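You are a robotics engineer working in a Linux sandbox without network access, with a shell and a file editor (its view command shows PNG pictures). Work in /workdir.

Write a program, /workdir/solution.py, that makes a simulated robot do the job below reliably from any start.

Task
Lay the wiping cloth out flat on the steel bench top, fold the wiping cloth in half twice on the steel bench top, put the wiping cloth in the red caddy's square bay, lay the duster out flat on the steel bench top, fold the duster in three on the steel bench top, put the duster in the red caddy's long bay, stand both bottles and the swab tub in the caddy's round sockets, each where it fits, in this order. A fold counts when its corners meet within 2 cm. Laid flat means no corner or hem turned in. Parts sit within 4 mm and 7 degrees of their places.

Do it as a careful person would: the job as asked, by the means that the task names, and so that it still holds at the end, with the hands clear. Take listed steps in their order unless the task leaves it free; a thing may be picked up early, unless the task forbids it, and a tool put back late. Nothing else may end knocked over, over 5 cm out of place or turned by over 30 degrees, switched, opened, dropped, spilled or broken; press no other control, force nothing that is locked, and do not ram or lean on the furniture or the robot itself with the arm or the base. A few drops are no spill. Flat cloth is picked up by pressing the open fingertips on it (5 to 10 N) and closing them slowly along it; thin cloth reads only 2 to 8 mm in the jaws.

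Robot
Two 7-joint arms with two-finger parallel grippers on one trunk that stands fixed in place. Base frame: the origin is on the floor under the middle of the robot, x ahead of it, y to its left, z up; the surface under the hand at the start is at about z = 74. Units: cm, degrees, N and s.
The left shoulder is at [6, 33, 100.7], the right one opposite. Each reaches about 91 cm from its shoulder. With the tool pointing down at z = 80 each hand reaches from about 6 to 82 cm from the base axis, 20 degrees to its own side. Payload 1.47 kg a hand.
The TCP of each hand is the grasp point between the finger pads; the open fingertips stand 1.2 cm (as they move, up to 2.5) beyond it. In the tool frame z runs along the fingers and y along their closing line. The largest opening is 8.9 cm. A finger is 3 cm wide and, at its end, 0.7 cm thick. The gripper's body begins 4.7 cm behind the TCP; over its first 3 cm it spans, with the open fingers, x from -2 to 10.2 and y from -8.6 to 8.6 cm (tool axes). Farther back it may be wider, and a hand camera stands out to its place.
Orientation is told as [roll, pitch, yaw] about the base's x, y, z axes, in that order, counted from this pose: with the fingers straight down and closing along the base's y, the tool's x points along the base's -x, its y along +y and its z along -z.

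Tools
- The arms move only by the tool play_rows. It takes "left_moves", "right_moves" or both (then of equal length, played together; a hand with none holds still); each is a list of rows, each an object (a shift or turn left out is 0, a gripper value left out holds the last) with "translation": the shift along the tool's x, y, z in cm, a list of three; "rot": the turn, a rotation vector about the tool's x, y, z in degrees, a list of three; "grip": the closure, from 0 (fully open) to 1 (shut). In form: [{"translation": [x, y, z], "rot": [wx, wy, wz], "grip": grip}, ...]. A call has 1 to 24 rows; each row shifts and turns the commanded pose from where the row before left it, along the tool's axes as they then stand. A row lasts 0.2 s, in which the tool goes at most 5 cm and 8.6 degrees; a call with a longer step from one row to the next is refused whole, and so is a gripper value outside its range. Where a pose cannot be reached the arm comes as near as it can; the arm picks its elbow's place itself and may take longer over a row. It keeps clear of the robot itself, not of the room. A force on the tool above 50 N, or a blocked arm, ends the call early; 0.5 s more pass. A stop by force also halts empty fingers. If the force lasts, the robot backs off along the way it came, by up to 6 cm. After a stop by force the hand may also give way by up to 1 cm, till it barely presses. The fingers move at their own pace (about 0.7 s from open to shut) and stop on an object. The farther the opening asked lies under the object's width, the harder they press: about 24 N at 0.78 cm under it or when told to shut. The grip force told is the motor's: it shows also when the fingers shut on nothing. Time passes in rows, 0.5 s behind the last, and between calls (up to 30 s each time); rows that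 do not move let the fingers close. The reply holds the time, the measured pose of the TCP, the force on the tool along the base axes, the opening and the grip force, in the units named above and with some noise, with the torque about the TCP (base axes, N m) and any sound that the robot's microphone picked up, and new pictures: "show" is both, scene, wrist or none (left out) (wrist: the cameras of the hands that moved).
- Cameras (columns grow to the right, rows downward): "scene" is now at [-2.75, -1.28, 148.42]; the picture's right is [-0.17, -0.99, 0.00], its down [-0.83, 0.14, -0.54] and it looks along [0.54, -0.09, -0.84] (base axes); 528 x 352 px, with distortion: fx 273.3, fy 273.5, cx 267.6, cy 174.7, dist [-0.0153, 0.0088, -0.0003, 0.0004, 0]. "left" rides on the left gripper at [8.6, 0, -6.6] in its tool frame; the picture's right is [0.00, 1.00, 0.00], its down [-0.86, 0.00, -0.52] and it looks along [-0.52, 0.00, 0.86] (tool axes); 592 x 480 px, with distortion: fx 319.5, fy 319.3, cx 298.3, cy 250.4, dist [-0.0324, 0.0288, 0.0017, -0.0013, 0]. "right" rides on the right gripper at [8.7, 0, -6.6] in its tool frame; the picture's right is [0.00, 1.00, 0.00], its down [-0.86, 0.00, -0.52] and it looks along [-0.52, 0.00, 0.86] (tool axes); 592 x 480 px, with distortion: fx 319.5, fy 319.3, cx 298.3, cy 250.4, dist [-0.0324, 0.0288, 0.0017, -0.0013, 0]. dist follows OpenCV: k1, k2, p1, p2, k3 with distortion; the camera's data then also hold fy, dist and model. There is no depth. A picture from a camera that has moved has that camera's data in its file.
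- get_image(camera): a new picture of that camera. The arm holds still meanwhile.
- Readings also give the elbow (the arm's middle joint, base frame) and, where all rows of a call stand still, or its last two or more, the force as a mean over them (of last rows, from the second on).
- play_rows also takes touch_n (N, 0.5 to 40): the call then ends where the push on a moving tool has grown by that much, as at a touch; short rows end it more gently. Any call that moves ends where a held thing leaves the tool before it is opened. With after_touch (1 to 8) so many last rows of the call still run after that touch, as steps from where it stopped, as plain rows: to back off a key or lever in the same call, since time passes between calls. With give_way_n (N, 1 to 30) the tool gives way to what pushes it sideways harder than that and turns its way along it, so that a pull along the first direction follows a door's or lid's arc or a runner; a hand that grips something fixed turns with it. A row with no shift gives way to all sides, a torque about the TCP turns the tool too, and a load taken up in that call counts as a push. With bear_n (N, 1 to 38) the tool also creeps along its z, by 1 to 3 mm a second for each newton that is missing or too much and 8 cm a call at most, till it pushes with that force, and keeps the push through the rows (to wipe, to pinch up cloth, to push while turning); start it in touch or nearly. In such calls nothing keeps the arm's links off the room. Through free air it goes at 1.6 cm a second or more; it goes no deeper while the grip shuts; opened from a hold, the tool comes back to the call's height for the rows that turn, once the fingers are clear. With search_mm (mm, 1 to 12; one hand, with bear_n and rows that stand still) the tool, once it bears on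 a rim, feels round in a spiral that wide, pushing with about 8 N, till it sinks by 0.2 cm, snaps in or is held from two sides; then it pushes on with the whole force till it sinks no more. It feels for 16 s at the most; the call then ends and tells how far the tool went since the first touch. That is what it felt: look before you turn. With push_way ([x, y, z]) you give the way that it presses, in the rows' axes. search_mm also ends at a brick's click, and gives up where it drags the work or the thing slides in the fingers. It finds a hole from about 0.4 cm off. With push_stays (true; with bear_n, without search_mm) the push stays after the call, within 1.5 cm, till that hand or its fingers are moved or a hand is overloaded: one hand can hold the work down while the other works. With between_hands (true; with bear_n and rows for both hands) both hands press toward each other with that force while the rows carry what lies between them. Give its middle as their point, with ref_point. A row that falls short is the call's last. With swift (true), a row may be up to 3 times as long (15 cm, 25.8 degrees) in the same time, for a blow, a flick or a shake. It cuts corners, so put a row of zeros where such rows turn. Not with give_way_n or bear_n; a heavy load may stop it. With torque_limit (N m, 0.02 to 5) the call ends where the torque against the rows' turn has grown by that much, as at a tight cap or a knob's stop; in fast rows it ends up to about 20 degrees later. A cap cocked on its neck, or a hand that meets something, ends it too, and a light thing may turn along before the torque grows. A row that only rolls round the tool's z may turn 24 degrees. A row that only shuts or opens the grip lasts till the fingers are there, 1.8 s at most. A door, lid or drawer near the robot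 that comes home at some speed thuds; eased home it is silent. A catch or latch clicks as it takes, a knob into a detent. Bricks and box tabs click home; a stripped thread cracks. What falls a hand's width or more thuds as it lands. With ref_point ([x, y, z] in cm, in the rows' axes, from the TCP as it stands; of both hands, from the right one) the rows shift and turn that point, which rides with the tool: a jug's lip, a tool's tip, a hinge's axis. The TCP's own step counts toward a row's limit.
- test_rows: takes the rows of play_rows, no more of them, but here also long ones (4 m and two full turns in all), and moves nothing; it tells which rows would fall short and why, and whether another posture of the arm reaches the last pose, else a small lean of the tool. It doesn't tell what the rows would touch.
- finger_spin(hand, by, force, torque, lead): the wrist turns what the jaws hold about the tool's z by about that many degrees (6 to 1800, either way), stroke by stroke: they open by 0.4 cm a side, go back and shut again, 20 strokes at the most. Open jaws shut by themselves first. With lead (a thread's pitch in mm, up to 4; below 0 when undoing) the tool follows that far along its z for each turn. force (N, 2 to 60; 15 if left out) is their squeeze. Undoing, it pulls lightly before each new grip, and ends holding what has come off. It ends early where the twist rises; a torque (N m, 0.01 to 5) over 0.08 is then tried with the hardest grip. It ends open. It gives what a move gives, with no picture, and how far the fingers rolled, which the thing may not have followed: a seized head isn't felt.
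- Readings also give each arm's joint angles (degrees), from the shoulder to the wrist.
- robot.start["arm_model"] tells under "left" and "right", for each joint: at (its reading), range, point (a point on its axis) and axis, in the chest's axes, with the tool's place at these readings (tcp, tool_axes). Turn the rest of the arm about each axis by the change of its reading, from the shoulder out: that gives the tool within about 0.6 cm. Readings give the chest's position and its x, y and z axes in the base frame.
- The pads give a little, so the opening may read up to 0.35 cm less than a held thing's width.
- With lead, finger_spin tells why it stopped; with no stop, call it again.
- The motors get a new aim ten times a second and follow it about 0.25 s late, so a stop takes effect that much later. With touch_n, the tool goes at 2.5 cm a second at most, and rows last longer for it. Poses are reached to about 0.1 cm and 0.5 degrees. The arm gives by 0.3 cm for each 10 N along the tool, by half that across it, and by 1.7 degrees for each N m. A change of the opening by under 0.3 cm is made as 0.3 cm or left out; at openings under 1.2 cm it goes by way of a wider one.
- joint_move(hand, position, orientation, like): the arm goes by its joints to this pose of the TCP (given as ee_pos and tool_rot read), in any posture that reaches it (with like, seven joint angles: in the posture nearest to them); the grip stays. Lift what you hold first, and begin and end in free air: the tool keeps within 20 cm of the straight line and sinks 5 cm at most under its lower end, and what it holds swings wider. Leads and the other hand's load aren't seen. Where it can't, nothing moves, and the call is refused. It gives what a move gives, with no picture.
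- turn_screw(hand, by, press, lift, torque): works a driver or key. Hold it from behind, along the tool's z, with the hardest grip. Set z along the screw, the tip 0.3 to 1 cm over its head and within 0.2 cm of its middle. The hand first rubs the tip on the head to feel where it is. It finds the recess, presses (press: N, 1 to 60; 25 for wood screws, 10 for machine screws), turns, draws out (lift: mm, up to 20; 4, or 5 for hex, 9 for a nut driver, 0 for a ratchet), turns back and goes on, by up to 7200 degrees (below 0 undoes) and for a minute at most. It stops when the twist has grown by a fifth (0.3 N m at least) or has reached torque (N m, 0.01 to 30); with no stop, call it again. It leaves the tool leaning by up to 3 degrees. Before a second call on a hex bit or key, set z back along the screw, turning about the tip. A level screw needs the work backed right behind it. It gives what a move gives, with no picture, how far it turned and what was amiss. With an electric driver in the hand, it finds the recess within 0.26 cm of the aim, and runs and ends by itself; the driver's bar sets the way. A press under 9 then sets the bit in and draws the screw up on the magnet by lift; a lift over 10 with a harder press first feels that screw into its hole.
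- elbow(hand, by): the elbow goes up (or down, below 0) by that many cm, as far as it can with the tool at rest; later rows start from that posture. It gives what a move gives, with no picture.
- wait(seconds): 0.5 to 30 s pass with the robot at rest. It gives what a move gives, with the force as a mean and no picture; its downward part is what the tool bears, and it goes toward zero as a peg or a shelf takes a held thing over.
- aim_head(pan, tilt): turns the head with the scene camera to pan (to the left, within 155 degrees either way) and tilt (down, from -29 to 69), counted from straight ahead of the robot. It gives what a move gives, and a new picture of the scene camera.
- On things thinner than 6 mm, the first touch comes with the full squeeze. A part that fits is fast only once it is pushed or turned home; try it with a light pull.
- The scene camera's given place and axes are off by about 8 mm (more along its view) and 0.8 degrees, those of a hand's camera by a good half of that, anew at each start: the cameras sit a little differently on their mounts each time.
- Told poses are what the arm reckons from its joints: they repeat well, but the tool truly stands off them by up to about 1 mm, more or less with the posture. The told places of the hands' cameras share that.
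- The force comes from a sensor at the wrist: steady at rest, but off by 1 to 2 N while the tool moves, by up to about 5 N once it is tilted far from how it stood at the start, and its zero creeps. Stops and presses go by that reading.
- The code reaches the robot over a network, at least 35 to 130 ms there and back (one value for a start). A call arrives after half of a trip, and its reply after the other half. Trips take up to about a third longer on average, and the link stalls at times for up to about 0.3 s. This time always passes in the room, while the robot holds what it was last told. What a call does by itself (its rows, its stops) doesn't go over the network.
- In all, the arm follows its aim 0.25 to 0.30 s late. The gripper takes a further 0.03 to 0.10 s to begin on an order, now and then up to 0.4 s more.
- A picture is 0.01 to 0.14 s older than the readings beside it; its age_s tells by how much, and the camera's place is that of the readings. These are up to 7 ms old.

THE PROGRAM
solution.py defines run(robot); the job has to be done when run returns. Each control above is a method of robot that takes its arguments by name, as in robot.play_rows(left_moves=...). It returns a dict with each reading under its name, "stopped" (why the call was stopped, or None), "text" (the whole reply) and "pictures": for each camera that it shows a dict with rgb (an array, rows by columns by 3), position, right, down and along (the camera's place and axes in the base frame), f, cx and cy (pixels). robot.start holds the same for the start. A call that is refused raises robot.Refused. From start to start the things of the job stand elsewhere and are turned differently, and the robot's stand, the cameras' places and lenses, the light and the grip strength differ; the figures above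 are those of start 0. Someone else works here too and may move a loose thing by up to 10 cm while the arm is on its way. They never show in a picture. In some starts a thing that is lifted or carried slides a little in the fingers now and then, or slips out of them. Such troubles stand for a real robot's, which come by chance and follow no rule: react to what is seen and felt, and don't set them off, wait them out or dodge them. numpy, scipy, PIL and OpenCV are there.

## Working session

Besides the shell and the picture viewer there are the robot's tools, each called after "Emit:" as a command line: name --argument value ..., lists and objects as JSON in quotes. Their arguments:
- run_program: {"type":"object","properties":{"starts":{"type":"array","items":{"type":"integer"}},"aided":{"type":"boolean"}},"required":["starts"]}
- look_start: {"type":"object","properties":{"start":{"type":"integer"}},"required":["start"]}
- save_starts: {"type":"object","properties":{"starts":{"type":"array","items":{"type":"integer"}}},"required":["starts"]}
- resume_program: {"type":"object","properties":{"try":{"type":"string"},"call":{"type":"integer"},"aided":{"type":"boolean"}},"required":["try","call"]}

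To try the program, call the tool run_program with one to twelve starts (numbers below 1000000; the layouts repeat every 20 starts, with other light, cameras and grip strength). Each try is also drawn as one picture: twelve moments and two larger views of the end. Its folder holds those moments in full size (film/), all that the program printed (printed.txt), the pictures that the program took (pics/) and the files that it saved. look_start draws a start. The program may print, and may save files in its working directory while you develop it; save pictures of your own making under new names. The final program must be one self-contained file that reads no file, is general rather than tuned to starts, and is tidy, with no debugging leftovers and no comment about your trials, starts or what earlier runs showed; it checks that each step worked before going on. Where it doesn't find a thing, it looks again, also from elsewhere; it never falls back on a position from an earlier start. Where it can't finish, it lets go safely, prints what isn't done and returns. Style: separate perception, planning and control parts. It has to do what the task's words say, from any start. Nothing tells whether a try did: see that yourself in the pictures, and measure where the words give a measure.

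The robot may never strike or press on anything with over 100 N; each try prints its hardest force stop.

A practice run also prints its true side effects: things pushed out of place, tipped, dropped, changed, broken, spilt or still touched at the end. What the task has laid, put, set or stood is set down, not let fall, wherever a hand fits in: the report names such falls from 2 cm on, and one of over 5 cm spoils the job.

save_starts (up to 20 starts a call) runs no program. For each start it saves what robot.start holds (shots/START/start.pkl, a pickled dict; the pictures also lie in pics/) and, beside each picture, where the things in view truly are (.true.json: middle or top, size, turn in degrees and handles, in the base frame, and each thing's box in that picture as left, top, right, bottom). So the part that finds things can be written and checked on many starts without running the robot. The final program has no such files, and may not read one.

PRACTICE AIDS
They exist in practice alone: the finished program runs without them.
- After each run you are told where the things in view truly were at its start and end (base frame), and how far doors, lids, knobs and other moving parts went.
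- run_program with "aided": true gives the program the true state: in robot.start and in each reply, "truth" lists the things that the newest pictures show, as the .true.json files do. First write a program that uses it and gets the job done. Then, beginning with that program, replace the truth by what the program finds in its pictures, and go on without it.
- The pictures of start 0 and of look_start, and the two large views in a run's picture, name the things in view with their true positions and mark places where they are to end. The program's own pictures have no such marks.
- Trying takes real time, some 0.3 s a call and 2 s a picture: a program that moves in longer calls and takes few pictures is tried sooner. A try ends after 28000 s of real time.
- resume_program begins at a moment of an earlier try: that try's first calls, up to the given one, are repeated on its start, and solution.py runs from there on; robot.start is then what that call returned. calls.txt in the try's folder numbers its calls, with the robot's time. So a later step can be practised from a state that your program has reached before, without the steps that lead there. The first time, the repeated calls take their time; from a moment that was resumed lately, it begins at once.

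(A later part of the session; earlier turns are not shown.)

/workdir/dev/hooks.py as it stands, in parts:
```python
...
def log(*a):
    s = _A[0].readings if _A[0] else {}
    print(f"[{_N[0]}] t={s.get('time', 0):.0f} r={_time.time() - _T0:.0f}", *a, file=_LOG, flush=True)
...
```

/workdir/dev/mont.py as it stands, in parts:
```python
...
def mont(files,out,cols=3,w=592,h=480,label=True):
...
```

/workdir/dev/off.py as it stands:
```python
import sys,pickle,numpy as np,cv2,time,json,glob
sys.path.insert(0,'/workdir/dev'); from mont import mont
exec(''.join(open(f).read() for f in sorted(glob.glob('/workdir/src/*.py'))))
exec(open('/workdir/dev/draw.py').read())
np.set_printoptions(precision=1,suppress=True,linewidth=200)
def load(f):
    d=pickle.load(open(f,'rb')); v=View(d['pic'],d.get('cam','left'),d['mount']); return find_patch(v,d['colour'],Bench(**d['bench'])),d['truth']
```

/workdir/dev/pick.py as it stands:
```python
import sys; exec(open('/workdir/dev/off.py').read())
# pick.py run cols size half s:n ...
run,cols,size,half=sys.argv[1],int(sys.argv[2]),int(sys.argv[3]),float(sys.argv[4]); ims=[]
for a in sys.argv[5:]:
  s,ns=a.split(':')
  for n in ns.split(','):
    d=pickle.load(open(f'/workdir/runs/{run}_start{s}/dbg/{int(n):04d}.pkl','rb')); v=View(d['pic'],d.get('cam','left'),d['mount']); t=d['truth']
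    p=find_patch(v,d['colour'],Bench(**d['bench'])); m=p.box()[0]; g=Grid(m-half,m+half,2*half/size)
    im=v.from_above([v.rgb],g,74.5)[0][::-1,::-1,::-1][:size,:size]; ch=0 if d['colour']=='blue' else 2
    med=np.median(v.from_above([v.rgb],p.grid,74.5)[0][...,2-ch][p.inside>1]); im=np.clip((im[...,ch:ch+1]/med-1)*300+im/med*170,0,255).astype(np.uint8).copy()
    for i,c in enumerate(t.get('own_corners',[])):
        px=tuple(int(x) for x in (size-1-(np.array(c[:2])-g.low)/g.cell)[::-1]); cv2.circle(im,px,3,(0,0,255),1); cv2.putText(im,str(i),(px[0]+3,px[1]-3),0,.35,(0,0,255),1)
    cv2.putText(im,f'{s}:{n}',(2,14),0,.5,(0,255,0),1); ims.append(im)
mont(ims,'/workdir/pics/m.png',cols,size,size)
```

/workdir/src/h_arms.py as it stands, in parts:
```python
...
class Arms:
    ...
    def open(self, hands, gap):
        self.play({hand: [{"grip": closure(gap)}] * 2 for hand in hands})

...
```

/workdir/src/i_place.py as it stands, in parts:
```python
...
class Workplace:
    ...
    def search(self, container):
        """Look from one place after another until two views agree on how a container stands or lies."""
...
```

```bash
cd /workdir && cat dev/draw.py dev/mont.py | head -40; cat > dev/tri.py <<'E'
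import glob,re,sys,cv2
sys.path.insert(0,'/workdir/dev'); from mont import mont
ims=[]
for f in sorted(sum((glob.glob(f'runs/{r}_*/log.txt') for r in sys.argv[1].split(',')),[])):
    last=None;t=None
    for l in open(f):
        m=re.search(r'taut (\S+)',l)
        if m: t=m[1]
        m=re.match(r'\[(\d+)\].*SEE (\w+) area (\S+)',l)
        if m:
            if t and last and float(sys.argv[3])<=last[1]<float(sys.argv[4]) and m[2]==sys.argv[2]:
                im=cv2.imread(f.replace('log.txt',f'dbg/{last[0]:04d}.png')); im=cv2.resize(im,(250,250)); cv2.putText(im,f'{t}->{m[3]}',(4,244),0,.6,(0,255,0) if float(m[3])>.72 else (0,0,255),2); ims.append(im)
            t=None; last=(int(m[1]),float(m[3]))
print(len(ims)); mont(ims[:42],'pics/m.png',7,250,250)
E
python3 dev/tri.py 029,030,031 yellow 0.4 0.62
```

```text
def draw_patch(p, truth=None, half=25, marks=(), text=""):
    g = Grid(p.middle - half, p.middle + half, half / 200)
    im = np.clip(p.view.from_above([p.view.rgb], g, TABLE + .2)[0][::-1, ::-1, ::-1] * 1.35, 0, 255).astype(np.uint8).copy()
    px = lambda q: tuple(int(v) for v in (len(im) - 1 - (np.array(q[:2]) - g.low) / g.cell)[::-1])
    for t in find_tips(p):
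        cv2.line(im, px(t.place), px(t.place - 1.5 * t.inward), (0, 0, 255), 1)
        cv2.putText(im, f"{t.quality*100:.0f}", px(t.place - 2.5 * t.inward + [-.5, 1]), 0, .55, (0, 0, 200), 2)
    for i, c in enumerate(truth or []):
        cv2.circle(im, px(c), 4, (0, 255, 0) if c[2] < 74.7 else (255, 0, 255), 1)
    for m in marks: cv2.drawMarker(im, px(m), (255, 255, 255), cv2.MARKER_CROSS, 12, 2)
    cv2.putText(im, text, (3, 16), 0, .55, (0, 0, 0), 2)
    return im
import sys,cv2,numpy as np,glob,os
def mont(files,out,cols=3,w=592,h=480,label=True):
    ims=[]
    for f in files:
        im=cv2.imread(f) if isinstance(f,str) else f
        s=min(w/im.shape[1],h/im.shape[0]); im=cv2.resize(im,None,fx=s,fy=s,interpolation=cv2.INTER_AREA if s<1 else cv2.INTER_CUBIC)
        c=np.zeros((h,w,3),np.uint8); c[:im.shape[0],:im.shape[1]]=im
        if label and isinstance(f,str): cv2.putText(c,'/'.join(f.split('/')[-3::2]).replace('.png','') if '/pics/' in f or '/film/' in f else '/'.join(f.split('/')[-2:]),(4,14),0,0.45,(255,255,255),1)
        ims.append(c)
    while len(ims)%cols: ims.append(np.zeros((h,w,3),np.uint8))
    cv2.imwrite(out,np.vstack([np.hstack(ims[i:i+cols]) for i in range(0,len(ims),cols)]))
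if __name__=='__main__':
    a=sys.argv[1:]; cols=int(a[0]); w=int(a[1]); mont(a[2:],'/workdir/pics/m.png',cols,w,int(w*480/592))
40
```

View /workdir/pics/m.png

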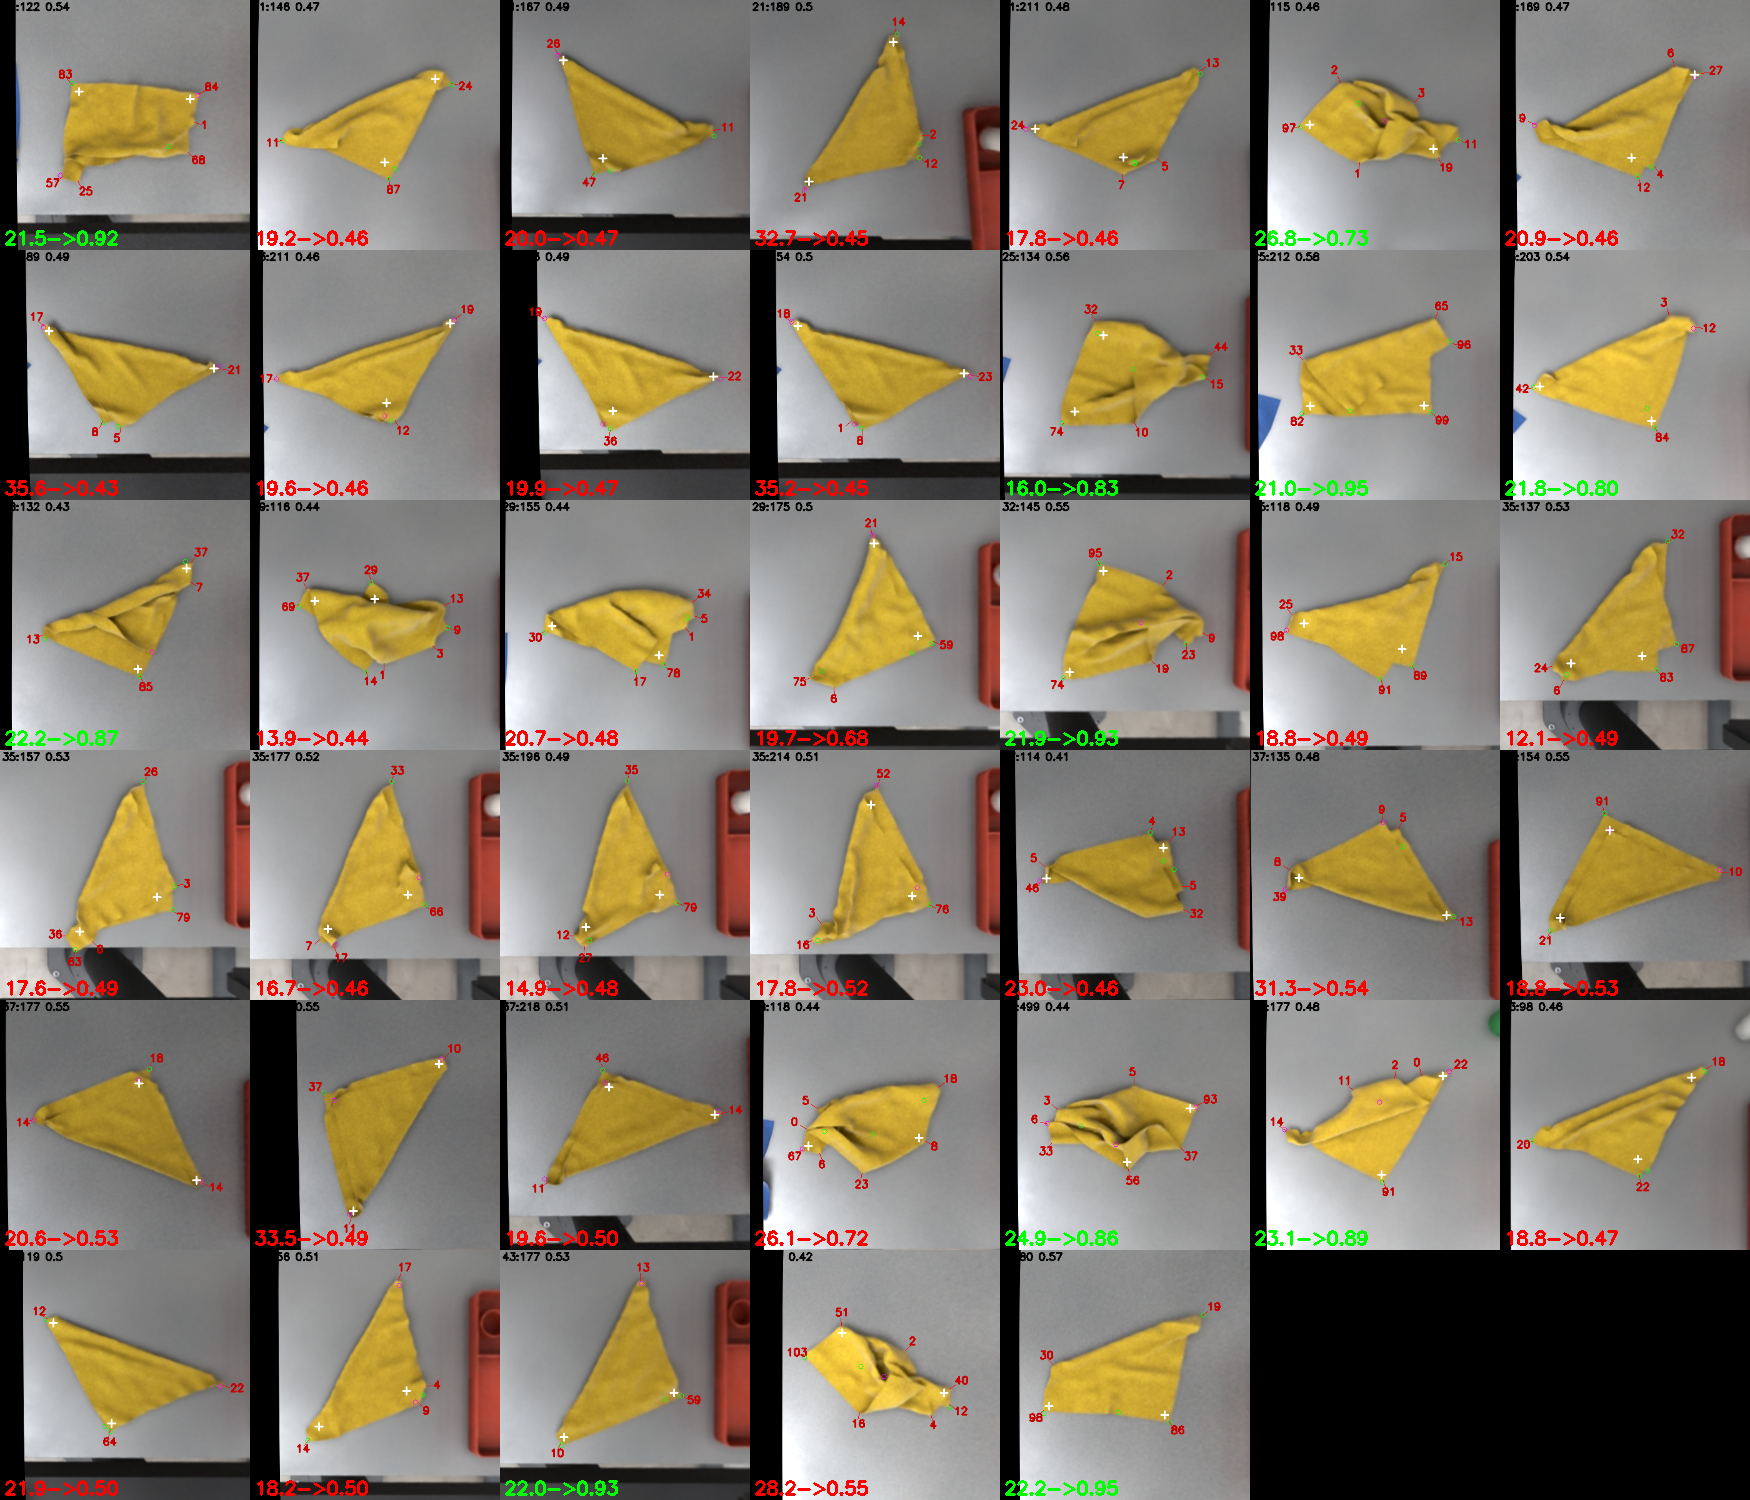

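```bash
cd /workdir && python3 dev/tri.py 029,030,031 yellow 0.0 0.4; for s in 43 47; do grep -h "SEE y\|slide\|taut" runs/031_start$s/log.txt | cut -c1-70 | head -14; done
```

```text
15
[44] t=67 r=71 > slide_to
[54] t=88 r=98 > slide_to
[67] t=109 r=125 SEE yellow area 0.23 open 0.25 top 78.8  
[67] t=109 r=125 > slide_to
[77] t=129 r=165 SEE yellow area 0.35 open 0.37 top 78.3  
[88] t=153 r=222 taut 32.7 0.2 0.27
[98] t=179 r=273 SEE yellow area 0.44 open 0.46 top 75.9  
[109] t=209 r=349 taut 18.8 0.37 0.27
[119] t=236 r=413 SEE yellow area 0.47 open 0.5 top 76.3  
[130] t=261 r=458 taut 21.9 0.2 0.27
[139] t=284 r=512 SEE yellow area 0.50 open 0.52 top 76.0  
[156] t=312 r=556 SEE yellow area 0.49 open 0.51 top 75.8  
[167] t=345 r=642 taut 18.2 0.27 0.41
[177] t=376 r=727 SEE yellow area 0.50 open 0.53 top 75.6  
[26] t=36 r=39 > slide_to
[36] t=57 r=66 > slide_to
[49] t=78 r=92 SEE yellow area 0.24 open 0.26 top 79.4  
[49] t=78 r=92 > slide_to
[59] t=99 r=122 SEE yellow area 0.40 open 0.42 top 78.1  
[70] t=125 r=170 taut 28.2 0.25 0.25
[80] t=155 r=224 SEE yellow area 0.55 open 0.57 top 76.9  
[90] t=172 r=254 taut 22.2 0.21 0.25
[98] t=190 r=298 SEE yellow area 0.95 open 0.96 top 75.3 sides [27.2 2
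[109] t=214 r=323 SEE yellow area 0.95 open 0.97 top 74.9 sides [27.1 
[120] t=241 r=395 taut 20.4 0.25 0.25
[131] t=273 r=468 SEE yellow area 0.96 open 0.98 top 75.0 sides [26.4 
[139] t=287 r=487 SEE yellow area 0.97 open 0.99 top 74.8 sides [26.4 
[148] t=307 r=516 taut 22.9 0.21 0.25
```

View /workdir/pics/m.png

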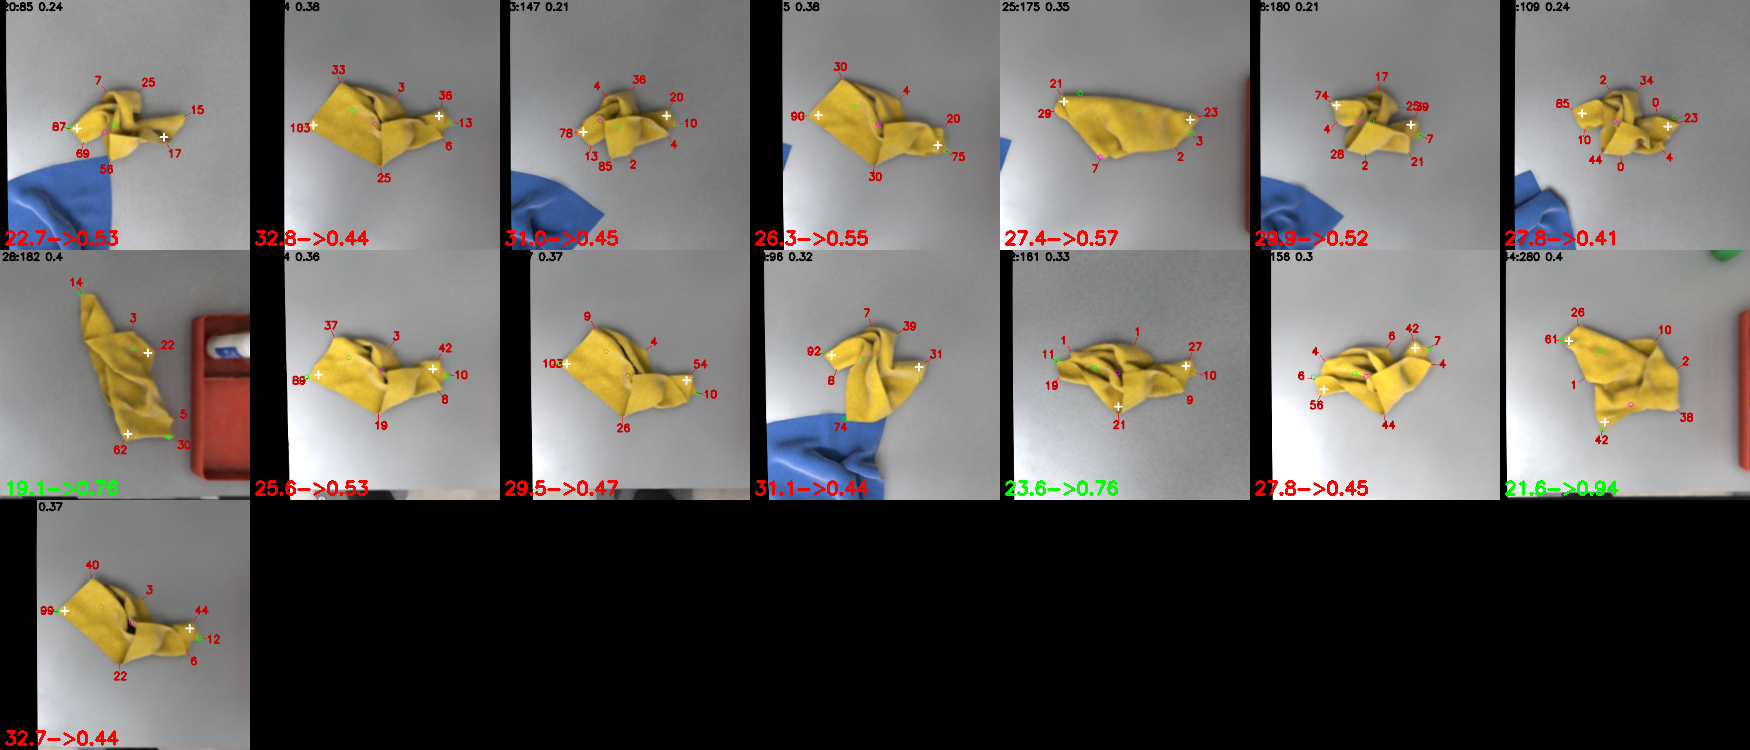

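```bash
cd /workdir && python3 dev/pick.py 030 3 560 20 44:225,241,260 ; python3 - <<'E'
import pickle
L=pickle.load(open('/workdir/dev/layouts.pkl','rb'))
print(type(L)); 
for k in (L if isinstance(L,dict) else range(len(L))):
    t=L[k]; 
    try: print(k,[ (x['name'][:5],x.get('centre') or x.get('top')) for x in t if x['name'] in ('caddy',)] ,end=' ')
    except Exception as e: print(k,str(t)[:200]); 
E
grep -l "7.5, 22\|22.0\|, 22)" dev/*.py; grep -h "JUDGE" runs/02*/log.txt | cut -c1-150 | head -30
```

```text
<class 'dict'>
0 {'bench': array([ 56., -10.]), 'caddy': array([ 40.5, -44.5]), 'degreaser bottle': array([ 67.1, -54.5]), 'swab tub': array([ 69.4, -25.1]), 'primer bottle': array([ 79.9, -36.3])}
1 {'bench': array([56., 10.]), 'caddy': array([ 40.5, -24.5]), 'degreaser bottle': array([ 64.6, -10.3]), 'swab tub': array([ 71.3, -32.7]), 'primer bottle': array([ 74.4, -11.6])}
2 {'bench': array([56., 20.]), 'caddy': array([ 40.5, -14.5]), 'degreaser bottle': array([68.8, -0.8]), 'swab tub': array([ 67.6, -21.6]), 'primer bottle': array([ 53.3, -38.3])}
3 {'bench': array([56.,  0.]), 'caddy': array([ 40.5, -34.5]), 'degreaser bottle': array([ 70.7, -11.7]), 'swab tub': array([ 71.8, -37.6]), 'primer bottle': array([ 70.4, -48.1])}
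4 {'bench': array([56., -5.]), 'caddy': array([ 40.5, -39.5]), 'degreaser bottle': array([ 65.6, -42.7]), 'swab tub': array([ 69. , -20.7]), 'primer bottle': array([ 77.8, -24.5])}
5 {'bench': array([56., 10.]), 'caddy': array([ 40.5, -24.5]), 'degreaser bottle': array([63.7,  1.5]), 'swab tub': array([ 64.1, -38.6]), 'primer bottle': array([ 73.3, -14.2])}
6 {'bench': array([61., -5.]), 'caddy': array([ 45.5, -39.5]), 'degreaser bottle': array([ 72.3, -29.5]), 'swab tub': array([ 69.2, -13.2]), 'primer bottle': array([ 72.5, -40.7])}
7 {'bench': array([56.,  0.]), 'caddy': array([ 40.5, -34.5]), 'degreaser bottle': array([ 66.4, -20.7]), 'swab tub': array([ 63.3, -32.5]), 'primer bottle': array([ 61.8, -48.9])}
8 {'bench': array([56.,  0.]), 'caddy': array([ 40.5, -34.5]), 'degreaser bottle': array([ 66. , -45.6]), 'swab tub': array([ 72.6, -22.2]), 'primer bottle': array([ 81.6, -29.8])}
9 {'bench': array([56., 10.]), 'caddy': array([ 40.5, -24.5]), 'degreaser bottle': array([56.,  2.]), 'swab tub': array([ 69.8, -24.3]), 'primer bottle': array([ 60.9, -35.8])}
10 {'bench': array([61.,  5.]), 'caddy': array([ 45.5, -29.5]), 'degreaser bottle': array([56.2,  0.4]), 'swab tub': array([ 71.8, -33.4]), 'primer bottle': array([ 80.7, -31.4])}
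11 {'bench': array([71.,  5.]), 'caddy': array([ 55.5, -29.5]), 'degreaser bottle': array([68.2, -0.8]), 'swab tub': array([ 76.8, -26.6]), 'primer bottle': array([ 84.9, -23.4])}
12 {'bench': array([61., -5.]), 'caddy': array([ 45.5, -39.5]), 'degreaser bottle': array([ 71.6, -14.4]), 'swab tub': array([ 73.6, -37.9]), 'primer bottle': array([ 69.9, -25.4])}
13 {'bench': array([56., 10.]), 'caddy': array([ 40.5, -24.5]), 'degreaser bottle': array([ 71.7, -32.5]), 'swab tub': array([71.8, -6. ]), 'primer bottle': array([ 68.5, -23.3])}
14 {'bench': array([56.,  0.]), 'caddy': array([ 40.5, -34.5]), 'degreaser bottle': array([ 65.3, -48.3]), 'swab tub': array([ 65.7, -19.2]), 'primer bottle': array([ 75.1, -36.6])}
15 {'bench': array([66., 15.]), 'caddy': array([ 50.5, -19.5]), 'degreaser bottle': array([ 73.2, -32.6]), 'swab tub': array([79.9, -0.6]), 'primer bottle': array([ 72.6, -17.6])}
16 {'bench': array([61., 10.]), 'caddy': array([ 45.5, -24.5]), 'degreaser bottle': array([77.5, -3.4]), 'swab tub': array([ 71.2, -22.8]), 'primer bottle': array([ 72. , -30.5])}
17 {'bench': array([61.,  0.]), 'caddy': array([ 45.5, -34.5]), 'degreaser bottle': array([66.5, -9.4]), 'swab tub': array([ 82.2, -17.6]), 'primer bottle': array([ 67.1, -27.2])}
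18 {'bench': array([ 66., -10.]), 'caddy': array([ 50.5, -44.5]), 'degreaser bottle': array([ 72.9, -25.1]), 'swab tub': array([ 85.5, -43.1]), 'primer bottle': array([ 64.6, -22. ])}
19 {'bench': array([61., -5.]), 'caddy': array([ 45.5, -39.5]), 'degreaser bottle': array([ 67.7, -55.6]), 'swab tub': array([ 60.6, -12.4]), 'primer bottle': array([ 65.9, -27.4])}
dev/m5.py
[134] t=277 r=753 JUDGE folded len 25.6 25.7 across [8.  8.4] along [-0.4 -0.3] z [0.9 0.1 1.4 0.1] 0.36 76.5 [41.5, -3.9, 74.5]
[143] t=295 r=821 JUDGE lifted len 19.1 21.5 across [4.5 6.4] along [-7.1 -0.1] z [24.9  5.8  6.9 27.5] 0.07 104.2 [47.1, -3.3, 93.3]
[153] t=319 r=930 JUDGE stowed len 16.5 24.4 across [8.8 3.6] along [-6.   1.7] z [0.5 0.5 3.5 0.5] 0.33 77.6 [41.1, -44.7, 75.1]
[114] t=228 r=618 JUDGE folded len 25.4 25.7 across [8.9 8.2] along [0.8 1.1] z [0.1 1.4 0.4 0.9] 0.35 76.6 [46.7, 6.2, 74.5]
[123] t=245 r=689 JUDGE lifted len 22.0 20.3 across [6.  3.6] along [-3.9 -5.3] z [30.   8.8  5.9 25.5] 0.1 105.9 [52.3, 8.7, 94.4]
[133] t=270 r=802 JUDGE stowed len 24.8 23.1 across [6.5 2.9] along [1.9 0.2] z [2.7 2.4 0.8 0.5] 0.33 79.1 [41.5, -38.6, 76.3]
[134] t=277 r=817 JUDGE folded len 26.2 25.8 across [9.4 8.1] along [ 0.2 -0.1] z [1.5 0.1 0.8 0.1] 0.37 76.2 [46.4, -2.7, 74.4]
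[143] t=301 r=917 JUDGE lifted len 21.2 18.2 across [3.4 6.4] along [5.  2.6] z [27.3  6.9  7.4 25.3] 0.08 103.3 [51.3, -3.0, 93.4]
[153] t=324 r=1028 JUDGE stowed len 25.2 25.4 across [9.4 6.6] along [0.3 0.5] z [1.8 0.6 1.7 0.5] 0.35 77.5 [40.8, -49.9, 75.0]
[166] t=336 r=870 JUDGE folded len 26.3 25.6 across [6.7 7.5] along [ 0.  -0.7] z [0.3 0.1 0.6 1.4] 0.35 76.8 [48.9, -4.4, 74.4]
[176] t=360 r=974 JUDGE lifted len 20.0 20.8 across [4.3 5.5] along [-3.7 -1. ] z [25.6  5.7  7.1 27.5] 0.07 103.5 [53.7, -2.9, 93.0]
[186] t=383 r=1066 JUDGE stowed len 17.8 24.9 across [5.5 7.3] along [-5.8  1.4] z [0.5 0.5 1.6 0.9] 0.33 76.7 [47.1, -49.0, 75.0]
[94] t=190 r=523 JUDGE folded len 25.3 26.2 across [8.2 9.5] along [0.6 1.4] z [0.6 1.  0.1 0.8] 0.35 76.3 [46.1, -0.3, 74.5]
[104] t=210 r=613 JUDGE lifted len 22.1 21.4 across [1.7 7.3] along [4.6 5.2] z [30.3  8.5  7.8 28.9] 0.06 106.0 [50.5, 0.4, 94.4]
[113] t=230 r=707 JUDGE stowed len 25.1 23.6 across [6.5 8.2] along [ 0.7 -0.6] z [3.1 1.  0.5 0.7] 0.33 77.3 [40.3, -44.8, 75.0]
```

View /workdir/pics/m.png

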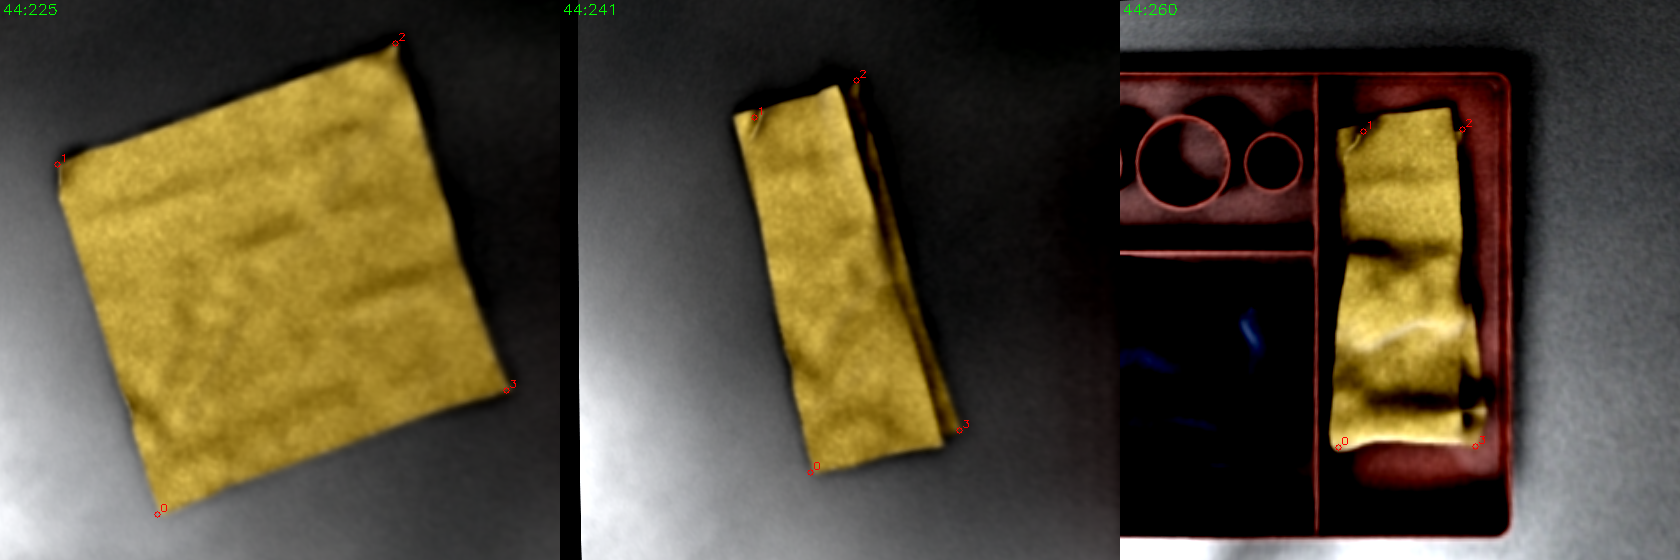

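```bash
cd /workdir && cat dev/m5.py; for f in $(grep -l "JUDGE stowed" runs/02*/log.txt); do echo $f; grep -A12 "JUDGE folded" $f | grep -v "^.*SEE" | cut -c1-140; done; ls runs | grep 028; for f in runs/028*/log.txt; do tail -12 $f | cut -c1-160; done
```

```text
REAL_LIMIT[0] = 1500
STARTS = [0, 1, 2, 3, 4, 6, 7, 8, 13, 14, 15, 16]
def stow(w, patch, kind, gap, force, bay, way):
    arms = w.arms; quad = fit_quad(patch); first, second, out, length = fold_line(quad, 1.0, toward(LAY_HEADING + 180))
    log("STOW", kind, gap, force, length); edge = (first + second) / 2
    inset = gap / 2 + (-0.8 if kind == "lip" else 1.2); spot = edge - out * inset
    turn = wrap(heading(way) - heading(out))
    grips = easiest_grips({"right": pinch_poses("right", spot, out, gap)}, lambda h, p: Pose(at(bay, TABLE), p.yaw + turn))
    w.approach(grips, patch)
    arms.pinch(grips, force, TABLE + 0.8)
    p = arms.pose("right"); yaw = p.yaw + turn
    hang = length - inset - gap / 2
    end = bay + way * (hang - length / 2 + (0.6 if kind == "lip" else 0.2))
    arms.follow([{"right": p.moved(-out * hang * .3, up=hang * .6)}, {"right": p.moved(-out * hang * .7, up=hang + 6)}], step=1.5); w.note("lifted")
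    pts = drawing_path(end, way, hang, 1.0, CADDY_FLOOR + .3)
    arms.follow([{"right": Pose(pts[0] + [0, 0, 3], yaw)}], step=2.2, turn=5)
    arms.follow([{"right": Pose(q, yaw)} for q in pts[:1] * 4 + pts[1:]], step=1.2)
    if kind == "lip": arms.let_go(["right"], 3.0)
    else: arms.smooth(arms.poses(["right"]), {"right": way}, {"right": gap + .5}, 6.0, top=CADDY_FLOOR + .5)
    arms.travel({"right": view_pose("right", bay, 180, 40)})
    v = arms.look("right"); _LAST.update(p=find_patch(v, w.cloth.colour, w.place.bench, .8), t=truth(w.cloth.name), n=_N[0]); show()
    judge("stowed", w.cloth.name); log("bay", bay)
def main(robot):
    global THIRD_LIFT
    arms, place = resumed(robot, "023")
    n = STARTS.index(start_number())
    d = ClothWork(arms, place, DUSTER); w = ClothWork(arms, place, WIPING_CLOTH); c = place.caddy.middle
    w.slide_to(w.see(42), np.array([place.bench.near + 16, place.bench.left - 13]))
    d.tries = 13; patch, quad = d.lay_flat()
    THIRD_LIFT = [0.6, 1.5][n % 2]; log("LIFT", THIRD_LIFT); d.fold_in_three(patch, quad)
    patch = d.see(42); judge("folded", "duster"); log("err", fold_error(fit_quad(patch), 26.9, 9.0))
    stow(d, patch, *[("lip", 6, 16), ("top", 5, 16), ("top", 7, 16), ("lip", 7.5, 22), ("top", 5, 24), ("top", 7, 12)][n // 2], c + [0, -9.6], toward(180))
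    log("DONE")
runs/027_start14/log.txt
[134] t=277 r=753 JUDGE folded len 25.6 25.7 across [8.  8.4] along [-0.4 -0.3] z [0.9 0.1 1.4 0.1] 0.36 76.5 [41.5, -3.9, 74.5]
[134] t=277 r=753 err 0.6677991259350967
[134] t=277 r=753 STOW top 5 24 26.65709680218452
[141] t=291 r=793 pinched (24,) [0.89]
[143] t=295 r=821 JUDGE lifted len 19.1 21.5 across [4.5 6.4] along [-7.1 -0.1] z [24.9  5.8  6.9 27.5] 0.07 104.2 [47.1, -3.3, 93.3]
[153] t=319 r=930 JUDGE stowed len 16.5 24.4 across [8.8 3.6] along [-6.   1.7] z [0.5 0.5 3.5 0.5] 0.33 77.6 [41.1, -44.7, 75.1]
[153] t=319 r=930 bay [ 40.5 -44.1]
[153] t=319 r=930 DONE
runs/027_start3/log.txt
[114] t=228 r=618 JUDGE folded len 25.4 25.7 across [8.9 8.2] along [0.8 1.1] z [0.1 1.4 0.4 0.9] 0.35 76.6 [46.7, 6.2, 74.5]
[114] t=228 r=618 err 1.1233865412539423
[114] t=228 r=618 STOW top 5 16 27.27182353808196
[121] t=240 r=660 pinched (16,) [0.44]
[123] t=245 r=689 JUDGE lifted len 22.0 20.3 across [6.  3.6] along [-3.9 -5.3] z [30.   8.8  5.9 25.5] 0.1 105.9 [52.3, 8.7, 94.4]
[126] t=259 r=767    follow: a hand fell short goal {'right': (array([ 32.9, -39.1,  75.5]), 270)} | r tip [ 34.  -39.2  77. ] yaw 269 F [ 4
[127] t=260 r=774    ! stopped in row 1 (right hand): the force on the tool passed its limit at 54 N (the readings are from after the stop);
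[127] t=260 r=774    follow: stopped in row 1 (right hand): the force on the tool passed  goal {'right': (array([ 34. , -39.2,  75.3]), 269)
[133] t=270 r=802 JUDGE stowed len 24.8 23.1 across [6.5 2.9] along [1.9 0.2] z [2.7 2.4 0.8 0.5] 0.33 79.1 [41.5, -38.6, 76.3]
[133] t=270 r=802 bay [ 40.5 -39.1]
[133] t=270 r=802 DONE
runs/027_start4/log.txt
[134] t=277 r=817 JUDGE folded len 26.2 25.8 across [9.4 8.1] along [ 0.2 -0.1] z [1.5 0.1 0.8 0.1] 0.37 76.2 [46.4, -2.7, 74.4]
[134] t=277 r=817 err 0.8598632261313384
[134] t=277 r=817 STOW top 7 16 27.212274259288705
[141] t=296 r=889 pinched (16,) [0.65]
[143] t=301 r=917 JUDGE lifted len 21.2 18.2 across [3.4 6.4] along [5.  2.6] z [27.3  6.9  7.4 25.3] 0.08 103.3 [51.3, -3.0, 93.4]
[153] t=324 r=1028 JUDGE stowed len 25.2 25.4 across [9.4 6.6] along [0.3 0.5] z [1.8 0.6 1.7 0.5] 0.35 77.5 [40.8, -49.9, 75.0]
[153] t=324 r=1028 bay [ 40.5 -49.1]
[153] t=324 r=1028 DONE
runs/027_start6/log.txt
[166] t=336 r=870 JUDGE folded len 26.3 25.6 across [6.7 7.5] along [ 0.  -0.7] z [0.3 0.1 0.6 1.4] 0.35 76.8 [48.9, -4.4, 74.4]
[166] t=336 r=870 err 1.4383713061557302
[166] t=336 r=870 STOW top 7 16 27.388603332020324
[174] t=355 r=948 pinched (16,) [0.59]
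[176] t=360 r=974 JUDGE lifted len 20.0 20.8 across [4.3 5.5] along [-3.7 -1. ] z [25.6  5.7  7.1 27.5] 0.07 103.5 [53.7, -2.9, 93.0]
[186] t=383 r=1066 JUDGE stowed len 17.8 24.9 across [5.5 7.3] along [-5.8  1.4] z [0.5 0.5 1.6 0.9] 0.33 76.7 [47.1, -49.0, 75.0]
[186] t=383 r=1066 bay [ 45.5 -49.1]
[186] t=383 r=1066 DONE
runs/027_start7/log.txt
[94] t=190 r=523 JUDGE folded len 25.3 26.2 across [8.2 9.5] along [0.6 1.4] z [0.6 1.  0.1 0.8] 0.35 76.3 [46.1, -0.3, 74.5]
[94] t=190 r=523 err 0.9522423914473591
[94] t=190 r=523 STOW lip 7.5 22 27.372987224073974
[102] t=205 r=581 pinched (22,) [0.54]
[104] t=210 r=613 JUDGE lifted len 22.1 21.4 across [1.7 7.3] along [4.6 5.2] z [30.3  8.5  7.8 28.9] 0.06 106.0 [50.5, 0.4, 94.4]
[113] t=230 r=707 JUDGE stowed len 25.1 23.6 across [6.5 8.2] along [ 0.7 -0.6] z [3.1 1.  0.5 0.7] 0.33 77.3 [40.3, -44.8, 75.0]
[113] t=230 r=707 bay [ 40.5 -44.1]
[113] t=230 r=707 DONE
028_start11
028_start17
[77] t=150 r=156   find swa [-0.21 -0.03] [array([0.91, 0.24])] true ([76.8, -26.6, 77.8], 0)
[84] t=166 r=174 set_down swa True calls 2 off [ 0.05  0.02 -0.06] w 5.44 F [0.1 0.  0.6] lean 6 yaw 90
[88] t=170 r=178   find swa None [] true ([65.3, -23.8, 78.2], 0)
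[91] t=173 r=182   find swa None [] true ([65.3, -23.8, 78.2], 0)
[93] t=175 r=184   find swa None [] true ([65.3, -23.8, 78.2], 0)
[95] t=178 r=186   find swa None [] true ([65.3, -23.8, 78.2], 0)
[97] t=181 r=189   find swa None [] true ([65.3, -23.8, 78.2], 0)
[99] t=183 r=191   find swa None [] true ([65.3, -23.8, 78.2], 0)
[101] t=186 r=194   find swa None [] true ([65.3, -23.8, 78.2], 0)
[103] t=188 r=197   find swa None [] true ([65.3, -23.8, 78.2], 0)
[103] t=188 r=197 TROUBLE the swab tub isn't seen standing
[103] t=188 r=197 DONE ['degreaser bottle', 'primer bottle']
[100] t=172 r=191   find swa [0.04 0.04] [array([0.75, 0.65])] true ([82.2, -17.6, 77.8], 0)
[102] t=175 r=194   find swa None [] true ([82.2, -17.6, 77.8], 0)
[105] t=179 r=199   find swa [0.04 0.02] [array([0.76, 0.65])] true ([82.2, -17.6, 77.8], 0)
[107] t=182 r=202   find swa None [] true ([82.2, -17.6, 77.8], 0)
[110] t=185 r=206   find swa [0.02 0.02] [array([0.76, 0.64])] true ([82.2, -17.6, 77.8], 0)
[112] t=188 r=209   find swa None [] true ([82.2, -17.6, 77.8], 0)
[115] t=192 r=214   find swa [0.05 0.02] [array([0.75, 0.64])] true ([82.2, -17.6, 77.8], 0)
[117] t=195 r=217   find swa None [] true ([82.2, -17.6, 77.8], 0)
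[120] t=199 r=221   find swa [0.05 0.03] [array([0.74, 0.64])] true ([82.2, -17.6, 77.8], 0)
[122] t=202 r=225   find swa None [] true ([82.2, -17.6, 77.8], 0)
[122] t=202 r=225 TROUBLE the swab tub can't be gripped
[122] t=202 r=225 DONE ['degreaser bottle', 'primer bottle']
```

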